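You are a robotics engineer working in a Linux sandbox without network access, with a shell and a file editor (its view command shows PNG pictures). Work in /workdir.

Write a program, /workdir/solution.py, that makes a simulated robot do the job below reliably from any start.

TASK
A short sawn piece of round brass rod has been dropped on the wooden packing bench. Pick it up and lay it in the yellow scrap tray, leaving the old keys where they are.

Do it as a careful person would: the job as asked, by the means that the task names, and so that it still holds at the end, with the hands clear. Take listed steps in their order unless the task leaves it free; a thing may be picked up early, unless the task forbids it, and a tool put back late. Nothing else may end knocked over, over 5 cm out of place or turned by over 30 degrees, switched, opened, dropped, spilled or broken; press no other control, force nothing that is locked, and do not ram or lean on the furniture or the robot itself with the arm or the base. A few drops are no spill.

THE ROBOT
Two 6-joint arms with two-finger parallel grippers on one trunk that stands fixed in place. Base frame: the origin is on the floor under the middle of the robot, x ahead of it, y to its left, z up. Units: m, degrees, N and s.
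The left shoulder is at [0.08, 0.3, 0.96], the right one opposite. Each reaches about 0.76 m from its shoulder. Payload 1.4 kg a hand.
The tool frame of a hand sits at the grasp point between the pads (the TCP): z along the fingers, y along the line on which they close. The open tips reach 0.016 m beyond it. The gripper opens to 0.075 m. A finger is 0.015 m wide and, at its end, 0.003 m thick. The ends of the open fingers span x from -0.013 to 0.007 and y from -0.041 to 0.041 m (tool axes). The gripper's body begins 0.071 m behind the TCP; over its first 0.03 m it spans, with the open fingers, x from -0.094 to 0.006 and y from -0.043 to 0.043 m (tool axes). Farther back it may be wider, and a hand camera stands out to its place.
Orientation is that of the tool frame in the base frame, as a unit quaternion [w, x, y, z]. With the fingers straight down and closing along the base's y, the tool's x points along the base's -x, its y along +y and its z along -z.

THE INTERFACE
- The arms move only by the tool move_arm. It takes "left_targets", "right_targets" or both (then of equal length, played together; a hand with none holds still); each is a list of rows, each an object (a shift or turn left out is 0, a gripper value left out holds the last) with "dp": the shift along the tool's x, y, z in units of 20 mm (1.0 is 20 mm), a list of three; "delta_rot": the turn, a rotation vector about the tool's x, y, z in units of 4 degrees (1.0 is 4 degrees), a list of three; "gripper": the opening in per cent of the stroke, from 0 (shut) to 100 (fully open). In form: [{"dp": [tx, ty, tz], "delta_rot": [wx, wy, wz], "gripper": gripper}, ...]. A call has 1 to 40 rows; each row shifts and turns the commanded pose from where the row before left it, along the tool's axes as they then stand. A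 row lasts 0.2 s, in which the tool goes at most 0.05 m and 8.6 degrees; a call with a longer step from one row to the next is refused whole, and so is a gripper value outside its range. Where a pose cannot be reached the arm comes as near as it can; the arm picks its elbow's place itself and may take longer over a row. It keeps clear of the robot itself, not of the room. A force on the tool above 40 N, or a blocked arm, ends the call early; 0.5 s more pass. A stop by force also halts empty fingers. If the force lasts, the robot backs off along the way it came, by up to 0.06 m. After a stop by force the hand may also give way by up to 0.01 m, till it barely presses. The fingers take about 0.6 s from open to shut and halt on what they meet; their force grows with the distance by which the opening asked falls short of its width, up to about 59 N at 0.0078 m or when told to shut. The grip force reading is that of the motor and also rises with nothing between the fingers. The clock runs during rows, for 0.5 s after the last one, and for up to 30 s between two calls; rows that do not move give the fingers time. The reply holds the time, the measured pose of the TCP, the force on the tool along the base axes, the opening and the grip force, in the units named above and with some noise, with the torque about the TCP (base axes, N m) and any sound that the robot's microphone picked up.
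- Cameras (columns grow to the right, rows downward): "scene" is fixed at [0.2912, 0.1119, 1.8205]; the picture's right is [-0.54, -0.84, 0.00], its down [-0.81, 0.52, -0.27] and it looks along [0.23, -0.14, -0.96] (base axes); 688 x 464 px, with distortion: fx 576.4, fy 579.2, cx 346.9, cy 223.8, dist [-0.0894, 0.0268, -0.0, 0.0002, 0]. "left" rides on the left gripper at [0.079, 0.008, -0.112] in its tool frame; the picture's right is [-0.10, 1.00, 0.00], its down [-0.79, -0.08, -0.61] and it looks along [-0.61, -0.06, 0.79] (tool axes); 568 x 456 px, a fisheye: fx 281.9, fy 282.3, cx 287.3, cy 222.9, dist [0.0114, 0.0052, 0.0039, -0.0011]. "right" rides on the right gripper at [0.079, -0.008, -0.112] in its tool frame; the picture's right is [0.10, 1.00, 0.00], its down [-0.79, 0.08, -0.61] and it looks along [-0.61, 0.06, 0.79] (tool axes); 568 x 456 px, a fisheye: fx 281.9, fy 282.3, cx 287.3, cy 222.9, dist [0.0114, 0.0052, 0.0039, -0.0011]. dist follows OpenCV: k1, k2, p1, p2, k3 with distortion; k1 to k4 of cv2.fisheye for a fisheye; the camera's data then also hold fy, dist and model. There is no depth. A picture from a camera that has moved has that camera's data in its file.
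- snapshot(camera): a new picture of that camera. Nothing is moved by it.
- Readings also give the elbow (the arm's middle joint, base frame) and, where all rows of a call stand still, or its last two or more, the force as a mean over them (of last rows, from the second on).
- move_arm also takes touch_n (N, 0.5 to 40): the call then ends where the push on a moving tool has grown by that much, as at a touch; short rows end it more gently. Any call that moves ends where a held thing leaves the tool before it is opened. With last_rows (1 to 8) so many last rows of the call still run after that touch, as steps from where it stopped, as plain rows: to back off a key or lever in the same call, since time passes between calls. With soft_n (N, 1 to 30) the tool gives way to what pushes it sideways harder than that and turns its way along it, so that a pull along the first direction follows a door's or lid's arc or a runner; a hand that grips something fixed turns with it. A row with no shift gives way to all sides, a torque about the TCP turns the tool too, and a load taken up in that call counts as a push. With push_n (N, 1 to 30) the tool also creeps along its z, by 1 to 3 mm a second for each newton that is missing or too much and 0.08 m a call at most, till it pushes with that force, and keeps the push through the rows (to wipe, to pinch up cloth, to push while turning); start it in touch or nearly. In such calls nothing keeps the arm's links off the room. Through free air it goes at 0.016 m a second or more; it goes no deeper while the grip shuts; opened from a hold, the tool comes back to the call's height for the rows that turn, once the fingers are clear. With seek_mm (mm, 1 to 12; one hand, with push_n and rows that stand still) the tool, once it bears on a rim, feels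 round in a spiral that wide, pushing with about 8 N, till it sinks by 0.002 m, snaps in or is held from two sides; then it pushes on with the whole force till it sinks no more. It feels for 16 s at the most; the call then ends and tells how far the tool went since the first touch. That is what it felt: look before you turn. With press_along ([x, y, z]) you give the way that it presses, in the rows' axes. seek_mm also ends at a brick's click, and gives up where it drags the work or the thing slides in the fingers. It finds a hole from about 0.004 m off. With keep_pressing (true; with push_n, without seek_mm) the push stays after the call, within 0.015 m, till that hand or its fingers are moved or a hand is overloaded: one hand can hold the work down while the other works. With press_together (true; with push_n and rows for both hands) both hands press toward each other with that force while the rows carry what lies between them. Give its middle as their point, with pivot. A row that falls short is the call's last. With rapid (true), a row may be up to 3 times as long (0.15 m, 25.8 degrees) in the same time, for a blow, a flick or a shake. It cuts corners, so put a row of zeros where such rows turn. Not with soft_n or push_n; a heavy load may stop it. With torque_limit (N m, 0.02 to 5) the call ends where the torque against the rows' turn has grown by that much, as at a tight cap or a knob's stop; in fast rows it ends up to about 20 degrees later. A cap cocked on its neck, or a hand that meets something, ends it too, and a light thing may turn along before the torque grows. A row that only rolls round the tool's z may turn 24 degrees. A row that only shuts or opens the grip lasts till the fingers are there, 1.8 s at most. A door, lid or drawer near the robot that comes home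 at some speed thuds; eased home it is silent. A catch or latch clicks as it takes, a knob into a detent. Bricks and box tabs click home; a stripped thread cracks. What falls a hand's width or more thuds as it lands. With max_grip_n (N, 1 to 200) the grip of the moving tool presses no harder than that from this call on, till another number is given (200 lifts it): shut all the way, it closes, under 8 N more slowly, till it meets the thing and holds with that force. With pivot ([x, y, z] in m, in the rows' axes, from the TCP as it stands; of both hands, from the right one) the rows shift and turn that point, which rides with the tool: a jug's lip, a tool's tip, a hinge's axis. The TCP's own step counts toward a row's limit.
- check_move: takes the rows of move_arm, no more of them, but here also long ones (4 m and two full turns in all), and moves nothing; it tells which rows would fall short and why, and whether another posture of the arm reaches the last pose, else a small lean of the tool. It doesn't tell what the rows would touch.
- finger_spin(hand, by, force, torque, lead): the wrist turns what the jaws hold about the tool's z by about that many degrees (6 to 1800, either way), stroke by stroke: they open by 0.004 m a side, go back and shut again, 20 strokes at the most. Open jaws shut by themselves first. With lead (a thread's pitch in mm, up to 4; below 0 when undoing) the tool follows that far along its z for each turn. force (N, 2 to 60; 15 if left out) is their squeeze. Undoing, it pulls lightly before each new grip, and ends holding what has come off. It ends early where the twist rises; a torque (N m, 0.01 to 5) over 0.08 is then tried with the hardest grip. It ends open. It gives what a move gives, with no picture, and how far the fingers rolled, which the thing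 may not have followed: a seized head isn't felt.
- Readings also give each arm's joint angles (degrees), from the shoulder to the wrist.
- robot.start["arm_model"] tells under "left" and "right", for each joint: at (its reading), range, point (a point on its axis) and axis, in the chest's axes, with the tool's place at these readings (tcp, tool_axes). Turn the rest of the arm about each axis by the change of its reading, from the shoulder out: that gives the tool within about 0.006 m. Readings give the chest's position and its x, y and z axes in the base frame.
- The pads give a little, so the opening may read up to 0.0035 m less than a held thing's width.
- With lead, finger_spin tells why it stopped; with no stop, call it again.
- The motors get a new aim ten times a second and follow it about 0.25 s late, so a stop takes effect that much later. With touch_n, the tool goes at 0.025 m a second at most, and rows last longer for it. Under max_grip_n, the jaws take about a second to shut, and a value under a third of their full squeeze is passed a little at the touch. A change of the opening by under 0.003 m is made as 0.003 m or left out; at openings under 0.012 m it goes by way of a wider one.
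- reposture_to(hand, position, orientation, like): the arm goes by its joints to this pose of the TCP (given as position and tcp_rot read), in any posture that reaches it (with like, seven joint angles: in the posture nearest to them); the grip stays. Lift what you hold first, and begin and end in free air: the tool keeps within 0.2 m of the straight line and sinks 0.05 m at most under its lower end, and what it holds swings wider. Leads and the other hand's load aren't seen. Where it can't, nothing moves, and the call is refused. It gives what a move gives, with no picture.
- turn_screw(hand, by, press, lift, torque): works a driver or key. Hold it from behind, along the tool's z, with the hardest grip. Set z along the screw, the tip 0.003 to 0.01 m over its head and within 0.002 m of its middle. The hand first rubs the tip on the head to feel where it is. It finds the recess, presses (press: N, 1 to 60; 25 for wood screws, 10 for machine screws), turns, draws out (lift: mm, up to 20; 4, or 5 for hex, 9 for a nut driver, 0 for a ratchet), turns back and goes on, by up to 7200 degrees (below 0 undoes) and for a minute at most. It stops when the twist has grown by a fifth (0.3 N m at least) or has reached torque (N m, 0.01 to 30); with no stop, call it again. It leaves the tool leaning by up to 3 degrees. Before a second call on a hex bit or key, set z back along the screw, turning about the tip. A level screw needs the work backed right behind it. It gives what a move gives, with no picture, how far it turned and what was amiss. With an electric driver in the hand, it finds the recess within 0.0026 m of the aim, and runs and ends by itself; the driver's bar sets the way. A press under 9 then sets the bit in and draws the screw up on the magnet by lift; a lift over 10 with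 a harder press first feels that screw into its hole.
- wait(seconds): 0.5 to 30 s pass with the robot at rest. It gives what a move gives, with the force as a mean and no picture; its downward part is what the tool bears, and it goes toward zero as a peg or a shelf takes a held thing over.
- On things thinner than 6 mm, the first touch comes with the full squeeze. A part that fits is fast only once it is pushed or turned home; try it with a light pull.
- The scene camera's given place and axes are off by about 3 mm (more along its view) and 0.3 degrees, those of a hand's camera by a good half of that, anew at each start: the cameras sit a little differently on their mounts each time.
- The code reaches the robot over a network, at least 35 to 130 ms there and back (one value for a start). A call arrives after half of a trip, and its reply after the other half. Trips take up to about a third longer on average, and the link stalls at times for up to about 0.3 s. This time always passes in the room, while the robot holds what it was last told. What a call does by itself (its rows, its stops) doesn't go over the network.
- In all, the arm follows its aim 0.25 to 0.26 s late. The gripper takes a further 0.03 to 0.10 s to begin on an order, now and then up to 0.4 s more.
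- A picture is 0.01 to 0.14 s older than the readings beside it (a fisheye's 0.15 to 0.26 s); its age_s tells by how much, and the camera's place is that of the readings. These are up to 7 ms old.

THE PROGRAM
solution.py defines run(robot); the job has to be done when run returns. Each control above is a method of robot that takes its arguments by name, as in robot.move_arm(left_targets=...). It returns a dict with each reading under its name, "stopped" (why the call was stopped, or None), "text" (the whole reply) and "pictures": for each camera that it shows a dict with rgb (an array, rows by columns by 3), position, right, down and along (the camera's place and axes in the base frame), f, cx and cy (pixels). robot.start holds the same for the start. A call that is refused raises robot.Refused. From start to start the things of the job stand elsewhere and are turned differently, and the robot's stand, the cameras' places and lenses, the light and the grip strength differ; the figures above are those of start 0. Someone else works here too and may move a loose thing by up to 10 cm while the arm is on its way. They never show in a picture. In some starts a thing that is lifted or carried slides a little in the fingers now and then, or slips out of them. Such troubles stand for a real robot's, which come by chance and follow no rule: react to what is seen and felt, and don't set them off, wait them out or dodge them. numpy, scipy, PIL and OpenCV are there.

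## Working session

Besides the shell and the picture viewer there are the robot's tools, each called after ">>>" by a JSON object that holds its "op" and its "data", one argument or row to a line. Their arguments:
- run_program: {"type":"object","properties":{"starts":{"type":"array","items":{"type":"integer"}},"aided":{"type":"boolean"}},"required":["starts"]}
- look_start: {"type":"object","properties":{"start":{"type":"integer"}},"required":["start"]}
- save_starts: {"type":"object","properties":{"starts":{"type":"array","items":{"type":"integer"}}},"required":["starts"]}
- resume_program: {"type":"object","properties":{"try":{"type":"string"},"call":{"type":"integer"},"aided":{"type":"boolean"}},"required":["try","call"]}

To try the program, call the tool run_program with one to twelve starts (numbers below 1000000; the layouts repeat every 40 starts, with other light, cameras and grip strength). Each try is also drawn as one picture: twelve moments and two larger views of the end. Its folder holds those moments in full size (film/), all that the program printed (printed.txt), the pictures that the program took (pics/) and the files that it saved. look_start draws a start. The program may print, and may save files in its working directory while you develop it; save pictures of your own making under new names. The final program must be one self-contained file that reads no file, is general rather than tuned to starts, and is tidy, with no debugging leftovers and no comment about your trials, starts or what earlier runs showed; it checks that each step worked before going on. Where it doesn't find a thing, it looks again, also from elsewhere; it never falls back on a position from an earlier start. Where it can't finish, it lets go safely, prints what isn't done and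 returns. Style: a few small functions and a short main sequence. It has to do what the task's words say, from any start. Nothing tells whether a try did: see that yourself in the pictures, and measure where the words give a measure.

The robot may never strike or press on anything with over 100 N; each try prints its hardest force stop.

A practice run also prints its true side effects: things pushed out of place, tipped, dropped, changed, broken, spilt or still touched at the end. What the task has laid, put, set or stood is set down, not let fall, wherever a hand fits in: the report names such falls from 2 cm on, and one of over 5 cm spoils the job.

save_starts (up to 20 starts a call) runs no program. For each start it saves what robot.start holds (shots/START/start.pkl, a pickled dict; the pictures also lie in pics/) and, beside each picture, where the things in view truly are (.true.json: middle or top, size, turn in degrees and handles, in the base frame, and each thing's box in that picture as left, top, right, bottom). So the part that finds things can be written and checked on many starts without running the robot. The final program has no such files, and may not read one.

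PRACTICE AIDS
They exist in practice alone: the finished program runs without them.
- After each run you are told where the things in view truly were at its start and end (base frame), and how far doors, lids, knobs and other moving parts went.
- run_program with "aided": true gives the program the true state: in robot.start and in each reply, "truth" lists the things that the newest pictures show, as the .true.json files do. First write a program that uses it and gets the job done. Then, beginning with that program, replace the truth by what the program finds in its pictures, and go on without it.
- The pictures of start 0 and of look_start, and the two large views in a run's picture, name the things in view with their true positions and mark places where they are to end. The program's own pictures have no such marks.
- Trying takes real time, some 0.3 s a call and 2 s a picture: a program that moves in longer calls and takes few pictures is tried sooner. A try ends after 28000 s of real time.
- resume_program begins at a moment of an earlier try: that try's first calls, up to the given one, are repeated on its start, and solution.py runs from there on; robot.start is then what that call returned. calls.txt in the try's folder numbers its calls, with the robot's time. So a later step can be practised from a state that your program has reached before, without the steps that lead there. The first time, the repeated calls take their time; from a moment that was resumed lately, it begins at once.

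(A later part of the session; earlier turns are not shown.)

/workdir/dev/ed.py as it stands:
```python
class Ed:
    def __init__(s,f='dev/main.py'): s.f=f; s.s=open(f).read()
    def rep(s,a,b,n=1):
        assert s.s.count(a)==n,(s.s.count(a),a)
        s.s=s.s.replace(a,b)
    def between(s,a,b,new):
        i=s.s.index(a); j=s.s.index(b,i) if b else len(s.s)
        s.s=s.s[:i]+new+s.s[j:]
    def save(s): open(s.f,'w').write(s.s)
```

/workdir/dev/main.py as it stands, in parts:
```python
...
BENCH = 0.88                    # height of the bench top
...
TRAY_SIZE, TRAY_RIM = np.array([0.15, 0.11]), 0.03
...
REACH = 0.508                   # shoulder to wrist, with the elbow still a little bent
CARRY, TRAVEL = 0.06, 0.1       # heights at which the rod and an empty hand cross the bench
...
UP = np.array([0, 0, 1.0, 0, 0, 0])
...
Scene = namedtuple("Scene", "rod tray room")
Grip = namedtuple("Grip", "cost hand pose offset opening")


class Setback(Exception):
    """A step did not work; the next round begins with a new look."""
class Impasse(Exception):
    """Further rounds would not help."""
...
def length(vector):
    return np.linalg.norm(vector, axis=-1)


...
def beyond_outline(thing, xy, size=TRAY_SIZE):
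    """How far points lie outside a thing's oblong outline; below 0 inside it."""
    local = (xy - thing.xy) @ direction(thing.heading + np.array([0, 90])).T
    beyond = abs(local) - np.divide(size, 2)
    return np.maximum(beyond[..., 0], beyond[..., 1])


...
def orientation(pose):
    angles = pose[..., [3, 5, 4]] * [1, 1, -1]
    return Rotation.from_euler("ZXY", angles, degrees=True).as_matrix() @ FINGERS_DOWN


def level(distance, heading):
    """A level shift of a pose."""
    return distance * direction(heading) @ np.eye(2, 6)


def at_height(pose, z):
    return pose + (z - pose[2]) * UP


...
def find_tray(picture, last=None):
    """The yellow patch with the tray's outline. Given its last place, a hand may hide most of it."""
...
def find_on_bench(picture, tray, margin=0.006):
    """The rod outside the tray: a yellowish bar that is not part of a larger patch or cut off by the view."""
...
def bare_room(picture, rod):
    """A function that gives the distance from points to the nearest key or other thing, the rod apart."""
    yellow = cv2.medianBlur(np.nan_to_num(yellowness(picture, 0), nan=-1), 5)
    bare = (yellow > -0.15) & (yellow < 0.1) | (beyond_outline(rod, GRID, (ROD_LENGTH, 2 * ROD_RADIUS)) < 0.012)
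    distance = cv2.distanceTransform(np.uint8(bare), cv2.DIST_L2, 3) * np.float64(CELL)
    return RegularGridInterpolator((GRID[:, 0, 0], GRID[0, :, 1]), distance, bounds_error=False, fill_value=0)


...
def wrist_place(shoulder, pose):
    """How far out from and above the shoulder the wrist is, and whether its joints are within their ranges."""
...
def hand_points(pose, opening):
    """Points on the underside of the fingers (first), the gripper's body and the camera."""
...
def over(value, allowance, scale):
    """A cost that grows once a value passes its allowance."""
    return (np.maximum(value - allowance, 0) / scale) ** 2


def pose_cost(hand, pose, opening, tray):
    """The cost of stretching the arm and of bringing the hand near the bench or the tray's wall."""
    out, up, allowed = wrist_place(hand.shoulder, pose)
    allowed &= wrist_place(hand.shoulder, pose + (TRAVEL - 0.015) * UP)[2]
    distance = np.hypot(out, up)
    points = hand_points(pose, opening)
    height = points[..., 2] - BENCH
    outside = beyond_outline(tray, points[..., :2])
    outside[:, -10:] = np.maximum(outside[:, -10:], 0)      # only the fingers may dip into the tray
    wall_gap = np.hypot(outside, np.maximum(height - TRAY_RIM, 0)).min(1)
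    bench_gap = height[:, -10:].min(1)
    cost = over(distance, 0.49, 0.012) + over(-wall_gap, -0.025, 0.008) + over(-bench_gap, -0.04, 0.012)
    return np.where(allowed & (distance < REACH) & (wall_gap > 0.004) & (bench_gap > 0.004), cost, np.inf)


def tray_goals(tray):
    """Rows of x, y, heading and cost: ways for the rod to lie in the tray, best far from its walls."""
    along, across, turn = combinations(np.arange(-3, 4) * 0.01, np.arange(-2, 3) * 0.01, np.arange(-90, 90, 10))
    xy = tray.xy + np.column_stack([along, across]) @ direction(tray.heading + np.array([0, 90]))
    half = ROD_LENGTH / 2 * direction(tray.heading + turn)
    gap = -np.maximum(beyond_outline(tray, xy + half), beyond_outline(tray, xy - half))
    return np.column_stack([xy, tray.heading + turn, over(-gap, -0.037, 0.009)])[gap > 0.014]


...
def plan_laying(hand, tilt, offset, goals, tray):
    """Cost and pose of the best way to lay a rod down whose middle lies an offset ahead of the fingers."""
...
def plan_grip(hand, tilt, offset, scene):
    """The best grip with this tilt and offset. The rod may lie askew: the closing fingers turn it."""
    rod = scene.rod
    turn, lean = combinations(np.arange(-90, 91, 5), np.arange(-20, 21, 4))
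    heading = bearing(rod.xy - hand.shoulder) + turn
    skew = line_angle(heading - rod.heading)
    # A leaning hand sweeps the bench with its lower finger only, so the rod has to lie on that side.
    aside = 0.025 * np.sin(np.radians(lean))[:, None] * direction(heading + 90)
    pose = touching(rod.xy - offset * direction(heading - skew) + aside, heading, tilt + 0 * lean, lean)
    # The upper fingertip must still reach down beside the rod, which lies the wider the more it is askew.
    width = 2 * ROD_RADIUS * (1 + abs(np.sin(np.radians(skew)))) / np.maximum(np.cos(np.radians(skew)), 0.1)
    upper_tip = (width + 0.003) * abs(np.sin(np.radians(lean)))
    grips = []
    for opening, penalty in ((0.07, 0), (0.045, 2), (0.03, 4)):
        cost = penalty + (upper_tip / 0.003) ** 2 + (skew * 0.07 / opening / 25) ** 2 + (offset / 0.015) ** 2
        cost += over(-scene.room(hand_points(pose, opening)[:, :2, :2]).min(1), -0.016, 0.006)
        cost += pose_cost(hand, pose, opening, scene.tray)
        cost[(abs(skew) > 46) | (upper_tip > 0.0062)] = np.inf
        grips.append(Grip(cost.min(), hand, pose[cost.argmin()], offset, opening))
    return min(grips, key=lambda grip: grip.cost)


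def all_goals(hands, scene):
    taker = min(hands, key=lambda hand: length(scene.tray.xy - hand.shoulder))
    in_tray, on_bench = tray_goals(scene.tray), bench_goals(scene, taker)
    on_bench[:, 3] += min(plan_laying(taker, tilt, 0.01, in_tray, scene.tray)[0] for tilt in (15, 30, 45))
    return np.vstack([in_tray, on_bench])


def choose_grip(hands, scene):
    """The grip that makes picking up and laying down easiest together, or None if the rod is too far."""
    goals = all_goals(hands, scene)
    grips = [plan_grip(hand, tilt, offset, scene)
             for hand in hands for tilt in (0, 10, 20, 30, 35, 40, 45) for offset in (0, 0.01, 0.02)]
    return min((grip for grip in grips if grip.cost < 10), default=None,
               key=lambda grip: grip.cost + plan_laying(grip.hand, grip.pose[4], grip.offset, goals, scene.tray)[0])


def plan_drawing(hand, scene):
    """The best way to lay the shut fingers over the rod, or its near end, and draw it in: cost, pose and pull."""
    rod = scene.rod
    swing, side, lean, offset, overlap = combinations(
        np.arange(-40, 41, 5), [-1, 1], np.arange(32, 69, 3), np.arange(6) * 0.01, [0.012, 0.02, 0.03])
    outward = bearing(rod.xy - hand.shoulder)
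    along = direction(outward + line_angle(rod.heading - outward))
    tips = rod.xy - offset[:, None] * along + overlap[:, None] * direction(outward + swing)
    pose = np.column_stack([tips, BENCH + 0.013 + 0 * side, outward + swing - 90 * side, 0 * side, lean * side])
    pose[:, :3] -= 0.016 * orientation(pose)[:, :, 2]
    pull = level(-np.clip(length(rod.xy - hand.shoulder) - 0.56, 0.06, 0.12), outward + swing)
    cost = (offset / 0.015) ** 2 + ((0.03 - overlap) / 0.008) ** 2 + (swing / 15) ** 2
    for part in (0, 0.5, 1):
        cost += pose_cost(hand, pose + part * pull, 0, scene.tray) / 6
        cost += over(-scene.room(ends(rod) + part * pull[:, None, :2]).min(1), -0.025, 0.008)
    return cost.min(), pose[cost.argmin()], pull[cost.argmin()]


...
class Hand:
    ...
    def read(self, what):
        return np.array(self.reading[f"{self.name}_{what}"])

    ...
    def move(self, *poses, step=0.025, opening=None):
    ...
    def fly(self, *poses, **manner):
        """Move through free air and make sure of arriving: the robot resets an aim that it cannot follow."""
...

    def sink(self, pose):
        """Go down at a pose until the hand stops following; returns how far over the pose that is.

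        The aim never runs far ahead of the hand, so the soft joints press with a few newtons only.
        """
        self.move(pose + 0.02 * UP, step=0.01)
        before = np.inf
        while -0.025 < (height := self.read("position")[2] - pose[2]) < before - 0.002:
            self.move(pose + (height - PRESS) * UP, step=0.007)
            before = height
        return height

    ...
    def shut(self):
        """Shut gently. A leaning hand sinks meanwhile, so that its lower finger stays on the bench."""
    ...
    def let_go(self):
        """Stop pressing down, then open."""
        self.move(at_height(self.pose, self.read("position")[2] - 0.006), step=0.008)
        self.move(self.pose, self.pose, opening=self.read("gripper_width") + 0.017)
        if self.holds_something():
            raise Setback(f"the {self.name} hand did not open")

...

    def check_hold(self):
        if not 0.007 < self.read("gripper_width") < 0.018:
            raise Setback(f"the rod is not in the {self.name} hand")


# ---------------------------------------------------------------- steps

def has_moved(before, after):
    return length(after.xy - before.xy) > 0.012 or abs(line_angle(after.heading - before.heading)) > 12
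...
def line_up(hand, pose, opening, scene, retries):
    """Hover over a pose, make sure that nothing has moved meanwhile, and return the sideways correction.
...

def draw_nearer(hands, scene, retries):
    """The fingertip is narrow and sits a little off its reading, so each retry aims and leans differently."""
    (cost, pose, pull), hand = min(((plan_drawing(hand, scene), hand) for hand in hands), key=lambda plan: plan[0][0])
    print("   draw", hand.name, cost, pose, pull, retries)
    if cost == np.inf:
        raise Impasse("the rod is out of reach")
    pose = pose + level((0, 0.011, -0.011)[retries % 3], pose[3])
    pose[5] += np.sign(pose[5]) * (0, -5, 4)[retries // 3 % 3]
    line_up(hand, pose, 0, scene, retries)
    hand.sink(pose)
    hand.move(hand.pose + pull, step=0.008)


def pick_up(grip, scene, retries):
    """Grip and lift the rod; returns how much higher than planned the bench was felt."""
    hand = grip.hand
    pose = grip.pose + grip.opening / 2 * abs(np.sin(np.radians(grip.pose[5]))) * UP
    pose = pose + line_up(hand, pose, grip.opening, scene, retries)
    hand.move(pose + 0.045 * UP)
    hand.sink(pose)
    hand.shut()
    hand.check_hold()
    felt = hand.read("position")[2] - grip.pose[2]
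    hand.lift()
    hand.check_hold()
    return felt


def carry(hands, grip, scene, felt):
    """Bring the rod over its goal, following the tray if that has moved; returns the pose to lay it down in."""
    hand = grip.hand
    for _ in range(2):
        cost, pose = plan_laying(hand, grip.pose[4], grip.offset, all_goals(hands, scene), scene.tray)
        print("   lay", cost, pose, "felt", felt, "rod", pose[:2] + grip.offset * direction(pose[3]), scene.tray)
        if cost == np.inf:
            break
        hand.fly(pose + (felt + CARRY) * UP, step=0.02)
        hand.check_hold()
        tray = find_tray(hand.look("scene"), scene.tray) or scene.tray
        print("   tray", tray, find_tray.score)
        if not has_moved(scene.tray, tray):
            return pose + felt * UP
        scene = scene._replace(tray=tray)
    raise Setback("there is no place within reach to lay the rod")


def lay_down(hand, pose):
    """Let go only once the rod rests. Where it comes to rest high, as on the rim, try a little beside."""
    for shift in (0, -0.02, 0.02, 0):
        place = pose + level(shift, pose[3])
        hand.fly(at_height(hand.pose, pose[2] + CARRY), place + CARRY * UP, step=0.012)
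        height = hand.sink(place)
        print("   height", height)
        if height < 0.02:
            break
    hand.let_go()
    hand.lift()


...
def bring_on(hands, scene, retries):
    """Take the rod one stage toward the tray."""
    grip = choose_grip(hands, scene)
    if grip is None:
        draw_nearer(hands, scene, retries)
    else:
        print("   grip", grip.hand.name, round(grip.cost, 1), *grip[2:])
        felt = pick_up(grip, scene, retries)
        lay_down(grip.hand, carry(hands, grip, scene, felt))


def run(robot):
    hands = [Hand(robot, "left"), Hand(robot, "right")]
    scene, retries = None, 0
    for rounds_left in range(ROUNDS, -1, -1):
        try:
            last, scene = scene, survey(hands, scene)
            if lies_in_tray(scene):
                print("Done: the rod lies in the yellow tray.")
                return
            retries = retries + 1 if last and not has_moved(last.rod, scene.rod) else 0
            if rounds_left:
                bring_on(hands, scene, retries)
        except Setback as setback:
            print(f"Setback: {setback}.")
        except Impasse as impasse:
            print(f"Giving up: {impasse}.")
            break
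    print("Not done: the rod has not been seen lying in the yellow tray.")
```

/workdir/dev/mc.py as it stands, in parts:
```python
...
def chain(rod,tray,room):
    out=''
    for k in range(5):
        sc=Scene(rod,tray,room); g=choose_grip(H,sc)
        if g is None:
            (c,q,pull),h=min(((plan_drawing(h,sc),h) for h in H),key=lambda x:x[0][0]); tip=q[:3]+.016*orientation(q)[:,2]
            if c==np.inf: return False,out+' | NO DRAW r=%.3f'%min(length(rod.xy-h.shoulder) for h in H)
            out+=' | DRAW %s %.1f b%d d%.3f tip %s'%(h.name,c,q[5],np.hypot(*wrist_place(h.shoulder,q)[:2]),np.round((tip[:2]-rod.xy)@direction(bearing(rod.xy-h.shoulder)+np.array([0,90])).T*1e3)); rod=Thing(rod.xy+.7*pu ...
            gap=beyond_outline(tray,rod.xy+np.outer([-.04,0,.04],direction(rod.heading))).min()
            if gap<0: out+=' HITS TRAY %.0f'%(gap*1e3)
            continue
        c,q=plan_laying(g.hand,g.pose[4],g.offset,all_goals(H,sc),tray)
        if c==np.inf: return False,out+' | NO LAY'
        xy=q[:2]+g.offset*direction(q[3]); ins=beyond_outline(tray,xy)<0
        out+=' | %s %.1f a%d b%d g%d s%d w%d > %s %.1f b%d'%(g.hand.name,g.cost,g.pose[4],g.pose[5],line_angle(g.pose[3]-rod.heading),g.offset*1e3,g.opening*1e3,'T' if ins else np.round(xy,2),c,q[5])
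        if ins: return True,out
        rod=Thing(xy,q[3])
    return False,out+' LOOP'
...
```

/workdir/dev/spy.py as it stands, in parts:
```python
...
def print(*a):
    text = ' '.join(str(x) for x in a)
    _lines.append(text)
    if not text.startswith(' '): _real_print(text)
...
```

```bash
cd /workdir && for d in runs/019_*; do echo "== $d"; grep -A3 -E "^   lay" $d/log.txt | grep -E "carry|snap|lay " | cut -c1-190; done | head -90; echo; grep -h -E " shut\." runs/019_*/log.txt runs/020_*/log.txt | sed -E 's/.* w([0-9.]+) g([0-9]+).*/\1/' | sort | uniq -c
```

```text
== runs/019_start1001
   lay 2.422362514913097 [  0.6415  -0.0952   0.8991  96.      35.     -30.    ] felt 0.0018785322369188062 rod [ 0.6415 -0.0952] Thing(xy=array([ 0.628, -0.086]), heading=96, score=0)
  57.0 r carry.0.6        [0.6372, -0.0975, 0.9611] e[-4. -2.  0.] F[2. 1. 1.] w0.0111 g53  ROD [0.641, -0.094, 0.951] y94.0 t30
      snap 6 scene  ROD [0.641, -0.094, 0.951] y94.0 t30
== runs/019_start1004
   lay 0.04592536888729838 [ 0.5515  0.0646  0.8974 -5.     30.      0.    ] felt -5.6406460551050586e-05 rod [0.5515 0.0646] Thing(xy=array([0.558, 0.064]), heading=165, score=0)
  52.0 l carry.0.6        [0.5498, 0.066, 0.9564] e[-2.  1. -1.] F[-12.   6.  -5.] w0.0112 g60  ROD [0.557, 0.07, 0.941] y-6.0 t4
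      snap 6 scene  ROD [0.557, 0.07, 0.941] y-6.0 t4
== runs/019_start1006
   lay 0.1500398901408671 [ 0.5555 -0.2057  0.8968 74.     40.      0.    ] felt 0.0033916629358359263 rod [ 0.5555 -0.2057] Thing(xy=array([ 0.548, -0.196]), heading=84, score=0)
  31.7 r carry.0.9        [0.5539, -0.2067, 0.9603] e[-2. -1.  0.] F[-2.  0. -2.] w0.0112 g56  ROD [0.553, -0.202, 0.948] y72.0 t4
      snap 3 scene  ROD [0.553, -0.202, 0.948] y72.0 t4
== runs/019_start1007
   lay 4.774222959404831 [  0.5888  -0.0672   0.8963 -42.      45.       0.    ] felt 0.0007365440327093964 rod [ 0.6037 -0.0806] Thing(xy=array([ 0.618, -0.08 ]), heading=138, score=0)
  29.3 l carry.0.5        [0.5723, -0.0558, 0.9563] e[-1.  1. -1.] F[ 6. -2.  2.] w0.0118 g57  ROD [0.596, -0.076, 0.942] y137.0 t3
      snap 3 scene  ROD [0.596, -0.076, 0.942] y137.0 t3
== runs/019_start1008
   lay 2.4223625149130976 [  0.6075  -0.0068   0.8991 -96.      35.      30.    ] felt -0.0007214677630812405 rod [ 0.6075 -0.0068] Thing(xy=array([ 0.594, -0.016]), heading=84, score=0)
  29.2 l carry.2.4        [0.6057, -0.0013, 0.9432] e[ -2.   5. -15.] F[-6.  3. -3.] w0.0112 g55  ROD [0.612, -0.013, 0.933] y83.0 t30
  30.2 l carry.0.5        [0.6075, -0.0068, 0.9543] e[ 0. -0. -4.] F[ 0.  1. -3.] w0.0112 g56  ROD [0.614, -0.019, 0.944] y83.0 t32
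== runs/019_start1012
   lay 0.22982644358559998 [   0.5325    0.0552    0.8987 -115.       35.       15.    ] felt -0.0029214677630812202 rod [0.5325 0.0552] Thing(xy=array([0.522, 0.048]), heading=75, score=0)
  29.7 l carry.0.9        [0.533, 0.0589, 0.9559] e[1. 4. 0.] F[ 7. -1.  1.] w0.0112 g56  ROD [0.536, 0.054, 0.945] y-114.0 t17
      snap 3 scene  ROD [0.536, 0.054, 0.945] y-114.0 t17
== runs/019_start1016
   lay 0.4263788642386398 [  0.5626  -0.1608   0.8968 -53.      40.       0.    ] felt -0.0017083370641640672 rod [ 0.5626 -0.1608] Thing(xy=array([ 0.568, -0.168]), heading=117, score=0)
  57.6 r carry.1.2        [0.552, -0.1599, 0.9482] e[-2.  3. -7.] F[11.  7.  2.] w0.0112 g54  ROD [0.558, -0.166, 0.938] y-52.0 t91
      snap 6 scene  ROD [0.558, -0.166, 0.938] y-52.0 t91
== runs/019_start1019
   lay 2.986859386213063 [  0.6292  -0.0206   0.8984  46.      40.     -15.    ] felt 0.011791662935836 rod [ 0.6361 -0.0134] Thing(xy=array([ 0.646, -0.008]), heading=36, score=0)
  29.0 r carry.1.1        [0.606, -0.0299, 0.9676] e[-4.  0. -3.] F[4. 2. 1.] w0.0112 g56  ROD [0.621, -0.017, 0.942] y49.0 t15
      snap 3 scene  ROD [0.621, -0.017, 0.942] y49.0 t15
== runs/019_start1020
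   lay 0.2568741395225434 [   0.5271    0.0128    0.899  -110.       20.       15.    ] felt -0.00047969625159727247 rod [0.5271 0.0128] Thing(xy=array([0.52 , 0.012]), heading=60, score=0)
  32.1 l carry.0.6        [0.5204, 0.0195, 0.9567] e[-0.  3. -2.] F[-6.  4. -4.] w0.0112 g56  ROD [0.523, 0.017, 0.943] y69.0 t14
      snap 3 scene  ROD [0.523, 0.017, 0.943] y69.0 t14
== runs/019_start1022
   lay 0.13864352100780122 [ 0.5631 -0.0672  0.8971 68.     35.      0.    ] felt 0.0034621858260719396 rod [ 0.5631 -0.0672] Thing(xy=array([ 0.566, -0.06 ]), heading=78, score=0)
  30.4 r carry.0.2        [0.5572, -0.0718, 0.9617] e[ 1. -1.  1.] F[7. 2. 2.] w0.0112 g58  ROD [0.558, -0.062, 0.945] y-113.0 t7
      snap 3 scene  ROD [0.558, -0.062, 0.945] y-113.0 t7
== runs/019_start1023
   lay 2.451468536931766 [  0.5795   0.0006   0.8991  60.      35.     -30.    ] felt 0.004398871336662835 rod [0.5795 0.0006] Thing(xy=array([0.574, 0.016]), heading=60, score=0)
  32.0 l carry.0.8        [0.5712, 0.0053, 0.9641] e[-2.  1.  1.] F[-3.  2. -1.] w0.0112 g53  ROD [0.585, 0.014, 0.954] y63.0 t48
      snap 3 scene  ROD [0.585, 0.014, 0.954] y63.0 t48
== runs/019_start1075
   lay 2.466910142865552 [  0.619   -0.0771   0.8984 -38.      40.      15.    ] felt 0.008042689975198192 rod [ 0.6269 -0.0833] Thing(xy=array([ 0.63 , -0.094]), heading=132, score=0)
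  31.0 r carry.1.4        [0.6031, -0.0785, 0.9578] e[-2.  4. -9.] F[7. 4. 2.] w0.0113 g53  ROD [0.624, -0.091, 0.94] y-39.0 t3
      snap 3 scene  ROD [0.624, -0.091, 0.94] y-39.0 t3

     10 0.0000
      1 0.0111
     24 0.0112
      2 0.0113
      5 0.0114
      1 0.0118
      2 0.0143
      6 0.0144
      6 0.0146
      6 0.0148
      3 0.0152
      1 0.0154
      1 0.0161
      1 0.0165
      2 0.0179
```

```bash
cd /workdir && for f in runs/*/log.txt runs/*/printed.txt; do if grep -q "left the tool" $f; then echo "== $f"; grep -B4 -E "^ +[0-9.]+ .*left the tool" $f | cut -c1-170; fi; done | head -90
```

```text
== runs/011_start31/log.txt
  19.7 l sink.move              [0.6454, 0.0879, 0.8929] e[-0. -2. 21.] F[7. 1. 6.] w0.0701 g0  ROD [0.646, 0.083, 0.886] y75.0 t0
  23.0 l pick_up.shut           [0.6506, 0.087, 0.8918] e[ 5. -3. 21.] F[-1.  2.  4.] w0.0113 g50  ROD [0.657, 0.079, 0.886] y119.0 t0
  26.0 l lift.move              [0.6244, 0.097, 0.9487] e[-3.  1. -3.] F[10. -2.  2.] w0.0113 g50  ROD [0.63, 0.088, 0.941] y119.0 t4
   lay 9.572883436095701 [ 0.5601 -0.0027  0.8963 15.4655 45.      0.    ] felt -0.0050167690327777015 rod [ 0.5601 -0.0027] Thing(xy=array([ 0.622, -0.152]), heading=75)
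  28.5 l carry.move             [0.5876, 0.028, 0.9408] e[ 32.  28. -10.] F[ 1. -2.  1.] w0.0000 g34 stopped in row 9 (left hand): the held thing left the tool; the comma
== runs/013_start21/log.txt
  60.8 l sink.move              [0.4657, 0.5964, 0.8985] e[-2.  1. 22.] F[ 3.  1. 17.] w0.0701 g0  ROD [0.469, 0.593, 0.886] y-97.0 t0
  64.5 l pick_up.shut           [0.4628, 0.5977, 0.8979] e[-5.  3. 21.] F[-7. -6. 13.] w0.0113 g55  ROD [0.466, 0.594, 0.886] y-92.0 t1
  67.3 l lift.move              [0.4571, 0.5881, 0.9318] e[ -3.  -2. -26.] F[-4. -3. -1.] w0.0113 g55  ROD [0.46, 0.584, 0.917] y-91.0 t3
   lay 0.000452511036451681 [  0.4276   0.3434   0.8974 -55.      20.       0.    ] felt 0.0004707770641457776 rod [0.4276 0.3434] Thing(xy=array([0.43, 0.34]), heading=1
  69.5 l carry.move             [0.4557, 0.5307, 0.9241] e[ 28. 187. -34.] F[ 0. -0.  1.] w0.0000 g38 stopped in row 6 (left hand): the held thing left the tool; the comm
== runs/019_start1016/log.txt
  19.2 r sink.1.3         [0.4806, 0.0718, 0.9123] e[-1. -0. -8.] F[8. 7. 1.] w0.0700 g0  ROD [0.49, 0.07, 0.886] y-9.0 t0
  20.8 r sink.0.2         [0.4819, 0.0719, 0.8987] e[ 0. -0.  8.] F[5. 6. 6.] w0.0700 g0  ROD [0.49, 0.07, 0.886] y-9.0 t0
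  21.8 r sink.1.3         [0.4822, 0.0715, 0.8975] e[ 0. -1. 21.] F[3. 7. 7.] w0.0700 g0  ROD [0.49, 0.07, 0.886] y-9.0 t0
  24.6 r shut.2.8         [0.487, 0.073, 0.8957] e[ 5.  1. 21.] F[-2. -3.  4.] w0.0112 g54  ROD [0.495, 0.076, 0.887] y-4.0 t5
  27.1 r lift.0.4         [0.4799, 0.0701, 0.9524] e[ 1.  1. -3.] F[ 1.  0. -0.] w0.0000 g41 stopped in row 7 (right hand): the held thing left the tool; the commanded po
== runs/020_start1034/log.txt
  12.6 l sink.1.1         [0.5659, 0.2754, 0.9118] e[-1. -1. -6.] F[ 8. -0.  1.] w0.0700 g0  ROD [0.571, 0.271, 0.886] y128.0 t0
  14.0 l sink.0.3         [0.5661, 0.2751, 0.8984] e[-1. -1.  9.] F[ 7. -0.  6.] w0.0699 g0  ROD [0.571, 0.271, 0.886] y128.0 t0
  14.9 l sink.0.3         [0.5661, 0.2762, 0.8973] e[-1. -0. 21.] F[ 4.  1. 10.] w0.0695 g0  ROD [0.571, 0.271, 0.886] y128.0 t0
  17.3 l shut.2.3         [0.5723, 0.2771, 0.8965] e[ 5.  1. 20.] F[-0.  0.  5.] w0.0112 g51  ROD [0.574, 0.273, 0.886] y130.0 t0
  19.3 l lift.0.6         [0.5667, 0.2764, 0.9326] e[ -0.   0. -24.] F[0. 1. 0.] w0.0000 g35 stopped in row 5 (left hand): the held thing left the tool; the commanded pos
--
  47.3 l sink.1.0         [0.6298, 0.2539, 0.9076] e[-1. -0. -9.] F[ 4. -0.  2.] w0.0704 g0  ROD [0.637, 0.248, 0.886] y127.0 t0
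  48.9 l sink.0.4         [0.6298, 0.2535, 0.8984] e[-1. -1. 13.] F[7. 2. 7.] w0.0700 g0  ROD [0.637, 0.248, 0.886] y127.0 t0
  49.8 l sink.1.0         [0.6295, 0.2532, 0.8976] e[-1. -1. 21.] F[5. 1. 8.] w0.0700 g0  ROD [0.637, 0.248, 0.886] y127.0 t0
  52.5 l shut.3.1         [0.6364, 0.2555, 0.8966] e[ 6.  1. 20.] F[-4.  0.  4.] w0.0112 g51  ROD [0.641, 0.25, 0.887] y137.0 t2
  55.0 l lift.0.7         [0.6234, 0.2551, 0.9564] e[-5.  1. -0.] F[ 2. -0.  1.] w0.0000 g35 stopped in row 10 (left hand): the held thing left the tool; the commanded po
--
  67.6 l sink.0.8         [0.665, 0.2563, 0.9178] e[-0. -2. 11.] F[ 4. -0.  2.] w0.0697 g0  ROD [0.672, 0.266, 0.886] y83.0 t180
  68.6 l sink.0.4         [0.6654, 0.2566, 0.9038] e[-0. -1.  8.] F[12. -2.  4.] w0.0697 g0  ROD [0.672, 0.266, 0.886] y83.0 t180
  69.6 l sink.1.2         [0.6655, 0.2581, 0.9028] e[-0.  0. 21.] F[ 7. -2.  6.] w0.0697 g1  ROD [0.672, 0.266, 0.886] y83.0 t180
  72.4 l shut.3.1         [0.6733, 0.2572, 0.8989] e[ 8. -1. 21.] F[ 6. -2.  5.] w0.0114 g51  ROD [0.686, 0.264, 0.886] y42.0 t179
  73.8 l lift.0.8         [0.6533, 0.2587, 0.9297] e[  9.  -1. -29.] F[-2.  1. -2.] w0.0000 g39 stopped in row 6 (left hand): the held thing left the tool; the commanded 
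--
  87.0 l sink.0.6         [0.6628, 0.2615, 0.9006] e[-3.  1.  5.] F[ 9. -2.  5.] w0.0704 g1  ROD [0.674, 0.265, 0.886] y42.0 t180
  88.2 l sink.1.2         [0.6628, 0.2622, 0.8994] e[-3.  2. 21.] F[ 6. -2.  8.] w0.0704 g0  ROD [0.674, 0.265, 0.886] y42.0 t180
  91.6 l shut.2.6         [0.671, 0.2617, 0.8979] e[ 5.  1. 21.] F[-9.  0.  1.] w0.0112 g51  ROD [0.681, 0.265, 0.887] y23.0 t177
  94.4 l lift.1.0         [0.6514, 0.2617, 0.9561] e[-5.  1. -2.] F[-1.  1. -1.] w0.0112 g51  ROD [0.66, 0.265, 0.943] y23.0 t176
  97.1 l run.7.4          [0.5281, 0.1246, 0.951] e[22. 23. -5.] F[-1. -0.  0.] w0.0000 g35 stopped in row 9 (left hand): the held thing left the tool; the commanded pose
== runs/011_start31/printed.txt
== runs/013_start21/printed.txt
== runs/019_start1016/printed.txt
== runs/020_start1034/printed.txt
```

```bash
cd /workdir && cp dev/main.py dev/main_v12.py && python3 - <<'EOF'
import sys
sys.path.insert(0,'dev')
from ed import Ed
e=Ed()
e.between('''def pose_cost(hand, pose, opening, tray):''','''def tray_goals(tray):''','''def wall_gaps(points, tray):
    """How far a hand's points are from the tray's wall; below 0 where they would push it.

    Only the fingers may dip into the tray, and only both together: else they would pinch the wall.
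    """
    aside, above = beyond_outline(tray, points[..., :2]), points[..., 2] - BENCH - TRAY_RIM
    aside[aside[:, :2].max(1) < 0, :-10] *= -1
    return np.where((aside > 0) & (above > 0), np.hypot(aside, above), np.maximum(aside, above))


def pose_cost(hand, pose, opening, tray):
    """The cost of stretching the arm and of bringing the hand near the bench or the tray's wall."""
    out, up, allowed = wrist_place(hand.shoulder, pose)
    allowed &= wrist_place(hand.shoulder, pose + (TRAVEL - 0.015) * UP)[2]
    distance, points = np.hypot(out, up), hand_points(pose, opening)
    gaps, bench_gap = wall_gaps(points, tray), points[:, -10:, 2].min(1) - BENCH
    tip_gap, wall_gap = gaps[:, :2].min(1), gaps.min(1)
    allowed &= (distance < REACH) & (tip_gap > 0.003) & (wall_gap > -0.008) & (bench_gap > 0.004)
    cost = (over(distance, 0.49, 0.012) + over(-bench_gap, -0.04, 0.012)
            + over(-wall_gap, -0.025, 0.008) + over(-wall_gap, -0.006, 0.002))
    return np.where(allowed, cost, np.inf)


''')
e.rep('''((0.07, 0), (0.045, 2), (0.03, 4)):''','''((0.07, 0), (0.045, 2), (0.03, 4), (0.021, 10)):''')
e.between('''def choose_grip(hands, scene):''','''def plan_drawing(hand, scene):''','''def choose_grip(hands, scene, limit):
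    """The grip that makes picking up and laying down easiest together, or None if all cost more than a limit."""
    goals = all_goals(hands, scene)
    grips = [plan_grip(hand, tilt, offset, scene)
             for hand in hands for tilt in (0, 10, 20, 30, 35, 40, 45) for offset in (-0.02, 0, 0.01, 0.02)]
    limit = min(limit, max(10, 2 + min(grip.cost for grip in grips)))
    return min((grip for grip in grips if grip.cost < limit), default=None,
               key=lambda grip: grip.cost + plan_laying(grip.hand, grip.pose[4], grip.offset, goals, scene.tray)[0])


''')
e.rep('''Grip = namedtuple("Grip", "cost hand pose offset opening")
''','''Grip = namedtuple("Grip", "cost hand pose offset opening")
Drawing = namedtuple("Drawing", "cost hand pose pull")
''')
e.rep('''    """The best way to lay the shut fingers over the rod, or its near end, and draw it in: cost, pose and pull."""
    rod = scene.rod
''','''    """The best way to lay the shut fingers over a far rod, or over its near end, and draw it in."""
    rod, distance = scene.rod, length(scene.rod.xy - hand.shoulder)
''')
e.rep('''-np.clip(length(rod.xy - hand.shoulder) - 0.56, 0.06, 0.12)''','''-np.clip(distance - 0.56, 0.06, 0.12)''')
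e.rep('''    return cost.min(), pose[cost.argmin()], pull[cost.argmin()]
''','''    return Drawing(cost.min() if distance > 0.6 else np.inf, hand, pose[cost.argmin()], pull[cost.argmin()])
''')
e.rep('''    def sink(self, pose):''','''    def hover(self, pose):
        """Cross to a pose at carrying height, and wait over it just higher than the tray's rim."""
        if not np.allclose(self.pose, pose + 0.04 * UP):
            self.fly(at_height(self.pose, pose[2] + CARRY), pose + CARRY * UP, step=0.02)
            self.move(pose + 0.04 * UP)

    def sink(self, pose):''')
e.between('''    def check_hold(self):''','''

# ---------------------------------------------------------------- steps''','''    def holds_rod(self):
        return 0.007 < self.read("gripper_width") < 0.0135

    def check_hold(self):
        if not self.holds_rod():
            raise Setback(f"the rod has left the {self.name} hand")
''')
e.between('''def draw_nearer(hands, scene, retries):''','''    pose = pose + level((0, 0.011''','''def draw_nearer(drawing, scene, retries):
    """The fingertip is narrow and sits a little off its reading, so each retry aims and leans differently."""
    cost, hand, pose, pull = drawing
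    print("   draw", hand.name, cost, pose, pull, retries)
''')
e.rep('''    pose = pose + line_up(hand, pose, grip.opening, scene, retries)
    hand.move(pose + 0.045 * UP)
    hand.sink(pose)
    hand.shut()
    hand.check_hold()
''','''    pose = pose + line_up(hand, pose, grip.opening, scene, retries) + level((0, 0.005, -0.005)[retries % 3], pose[3] + 90)
    hand.move(pose + 0.045 * UP)
    hand.sink(pose)
    hand.shut()
    if not hand.holds_rod():
        hand.let_go()
        raise Setback(f"the {hand.name} hand missed the rod or caught something else with it")
''')
e.rep('''        hand.fly(pose + (felt + CARRY) * UP, step=0.02)
''','''        hand.hover(pose + felt * UP)
''')
e.rep('''        hand.fly(at_height(hand.pose, pose[2] + CARRY), place + CARRY * UP, step=0.012)
''','''        hand.hover(place)
''')
e.between('''    grip = choose_grip(hands, scene)
''','''def run(robot):''','''    drawing = min((plan_drawing(hand, scene) for hand in hands), key=lambda plan: plan.cost)
    grip = choose_grip(hands, scene, limit=10 + drawing.cost)
    if grip:
        print("   grip", grip.hand.name, round(grip.cost, 1), *grip[2:])
        felt = pick_up(grip, scene, retries)
        lay_down(grip.hand, carry(hands, grip, scene, felt))
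    elif drawing.cost < np.inf:
        draw_nearer(drawing, scene, retries)
    else:
        raise Impasse("neither hand can get at the rod")


''')
e.save()
e=Ed('dev/mc.py')
e.rep('''g=choose_grip(H,sc)
        if g is None:
            (c,q,pull),h=min(((plan_drawing(h,sc),h) for h in H),key=lambda x:x[0][0]);''','''D=min((plan_drawing(h,sc) for h in H),key=lambda x:x[0]); g=choose_grip(H,sc,10+D.cost)
        if g is None:
            c,h,q,pull=D;''')
e.save()
EOF
cd /workdir && nproc && time OMP_NUM_THREADS=1 python3 dev/mc.py 0 > /tmp/new2.txt; diff /tmp/new.txt /tmp/new2.txt
```

```text
2
6c6
< 5 gap-1000 [0.806 0.092] 155  | DRAW L 10.0 b68 d0.506 tip [-10.   3.] | L 9.7 a45 b20 g-4 s20 w70 > [ 0.55 -0.02] 15.4 b0 | R 0.0 a35 b0 g0 s0 w70 > T 6.9 b-30
---
> 5 gap-1000 [0.806 0.092] 155  | DRAW L 10.0 b68 d0.506 tip [-10.   3.] | L 9.7 a45 b20 g-4 s20 w70 > [ 0.55 -0.02] 16.2 b0 | R 0.0 a35 b0 g0 s0 w70 > T 6.9 b-30
16c16
< 15 gap-1000 [0.647 0.22 ] 120  | L 1.2 a35 b8 g12 s0 w70 > T 9.2 b45
---
> 15 gap-1000 [0.647 0.22 ] 120  | L 1.4 a35 b8 g7 s10 w70 > T 9.1 b45
19c19
< 18 gap-1000 [0.656 0.113] 20  | L 2.8 a35 b-16 g-2 s10 w70 > T 9.4 b45
---
> 18 gap-1000 [0.656 0.113] 20  | L 1.3 a40 b-4 g-12 s10 w70 > [ 0.51 -0.  ] 11.1 b0 | R 0.0 a30 b0 g0 s0 w70 > T 5.5 b30
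25,26c25,26
< 24 gap-1000 [0.579 0.244] 120  | L 0.0 a35 b0 g-1 s0 w70 > T 7.9 b-30
< 25 gap-1000 [0.636 0.133] 160  | L 0.4 a35 b0 g-1 s10 w70 > T 7.0 b30
---
> 24 gap-1000 [0.579 0.244] 120  | L 0.1 a40 b0 g-1 s0 w70 > [0.51 0.03] 7.9 b0 | R 0.2 a40 b0 g-4 s0 w70 > T 0.3 b0
> 25 gap-1000 [0.636 0.133] 160  | L 0.3 a35 b0 g3 s0 w70 > T 8.2 b-30
37,38c37,38
< 36 gap-1000 [0.602 0.135] 50  | L 1.4 a30 b-12 g-6 s0 w70 > T 9.1 b45
< 37 gap-1000 [0.631 0.107] 55  | L 2.9 a40 b-8 g-28 s0 w70 > [ 0.53 -0.04] 15.4 b-15 | R 1.8 a35 b0 g0 s20 w70 > T 7.6 b30
---
> 36 gap-1000 [0.602 0.135] 50  | L 0.5 a40 b-4 g-11 s0 w70 > [ 0.51 -0.02] 13.3 b0 | R 0.4 a35 b0 g0 s10 w70 > T 7.6 b-30
> 37 gap-1000 [0.631 0.107] 55  | L 2.9 a40 b-8 g-28 s0 w70 > [ 0.53 -0.04] 15.4 b-15 | R 0.0 a30 b0 g0 s0 w70 > T 9.6 b45
real	1m29.932s
user	2m47.435s
sys	0m1.736s
```

```bash
cd /workdir && cat > dev/t20.py <<'EOF'
import pickle,sys
import main_v12 as old, main as new
import numpy as np
np.set_printoptions(precision=3,suppress=True,linewidth=200)
H=[type('H',(),dict(shoulder=np.array([.06,s]),name=n)) for s,n in((.3,'L'),(-.3,'R'))]
def fine(pose,tray,opening=0.02):
    pts=np.array([(x, side*(opening/2+0.003+0.025*k),0.016-0.072*k) for k in np.linspace(0,1,73) for side in(-1,1) for x in (0.007,-0.013)])
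    P=pose[:3]+pts@new.orientation(pose).T
    o=new.beyond_outline(tray,P[:,:2]); d=np.maximum(abs(o+0.002)-0.002,0)
    return np.hypot(d,np.maximum(P[:,2]-0.91,0)).min()
for i in (5,7,14,15,18,24,25,30,33,36,37):
    p=pickle.load(open(f'shots/{i}/start.pkl','rb'))['pictures']['scene']
    tray=new.find_tray(p); rod=new.find_on_bench(p,tray); sc=new.Scene(rod,tray,new.bare_room(p,rod))
    out=[]
    for M in (old,new):
        best=min(((M.plan_laying(h,t,o,M.tray_goals(tray),tray),h.name,t,o) for h in H for t in (20,30,35,40) for o in (0,0.01)),key=lambda x:x[0][0])
        (c,q),n,t,o=best
        out.append('%s t%d o%d c%.1f lean %d gap %.1f'%(n,t,o*1e3,c,q[5],1e3*fine(q,tray)))
    g=old.choose_grip(H,sc)
    if g:
        c,q=old.plan_laying(g.hand,g.pose[4],g.offset,old.all_goals(H,sc),tray); out.append('OLD PLAN c%.1f lean %d gap %.1f'%(c,q[5],1e3*fine(q,tray)))
    print(i,' | '.join(out))
EOF
OMP_NUM_THREADS=1 python3 dev/t20.py
```

```text
5 R t35 o0 c6.9 lean -30 gap 1.0 | R t35 o0 c6.9 lean -30 gap 1.0
7 R t35 o10 c1.5 lean 15 gap 13.7 | R t35 o10 c1.5 lean 15 gap 13.7 | OLD PLAN c5.4 lean 0 gap 11.9
14 R t35 o10 c2.6 lean -30 gap 11.5 | R t35 o10 c2.6 lean -30 gap 11.5 | OLD PLAN c8.6 lean 45 gap 0.0
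15 R t35 o10 c7.0 lean -30 gap 0.0 | R t35 o0 c8.5 lean 45 gap 0.0 | OLD PLAN c9.2 lean 45 gap 0.0
18 R t20 o10 c5.1 lean 30 gap 7.6 | R t20 o10 c5.1 lean 30 gap 7.6 | OLD PLAN c9.4 lean 45 gap 0.0
24 R t40 o10 c0.1 lean 0 gap 22.2 | R t40 o10 c0.1 lean 0 gap 22.2 | OLD PLAN c7.9 lean -30 gap 0.0
25 R t30 o10 c0.0 lean 0 gap 20.9 | R t30 o10 c0.0 lean 0 gap 20.9 | OLD PLAN c7.0 lean 30 gap 0.0
30 R t20 o10 c0.0 lean 0 gap 20.9 | R t20 o10 c0.0 lean 0 gap 20.9 | OLD PLAN c5.2 lean -30 gap 7.9
33 R t30 o10 c0.0 lean 0 gap 20.9 | R t30 o10 c0.0 lean 0 gap 20.9 | OLD PLAN c5.3 lean -30 gap 7.9
36 R t35 o0 c7.3 lean -30 gap 0.0 | R t35 o10 c7.6 lean -30 gap 4.8 | OLD PLAN c9.1 lean 45 gap 0.0
37 R t35 o10 c9.2 lean 30 gap 0.0 | R t30 o0 c9.6 lean 45 gap 1.6 | OLD PLAN c15.4 lean -15 gap 61.9
```

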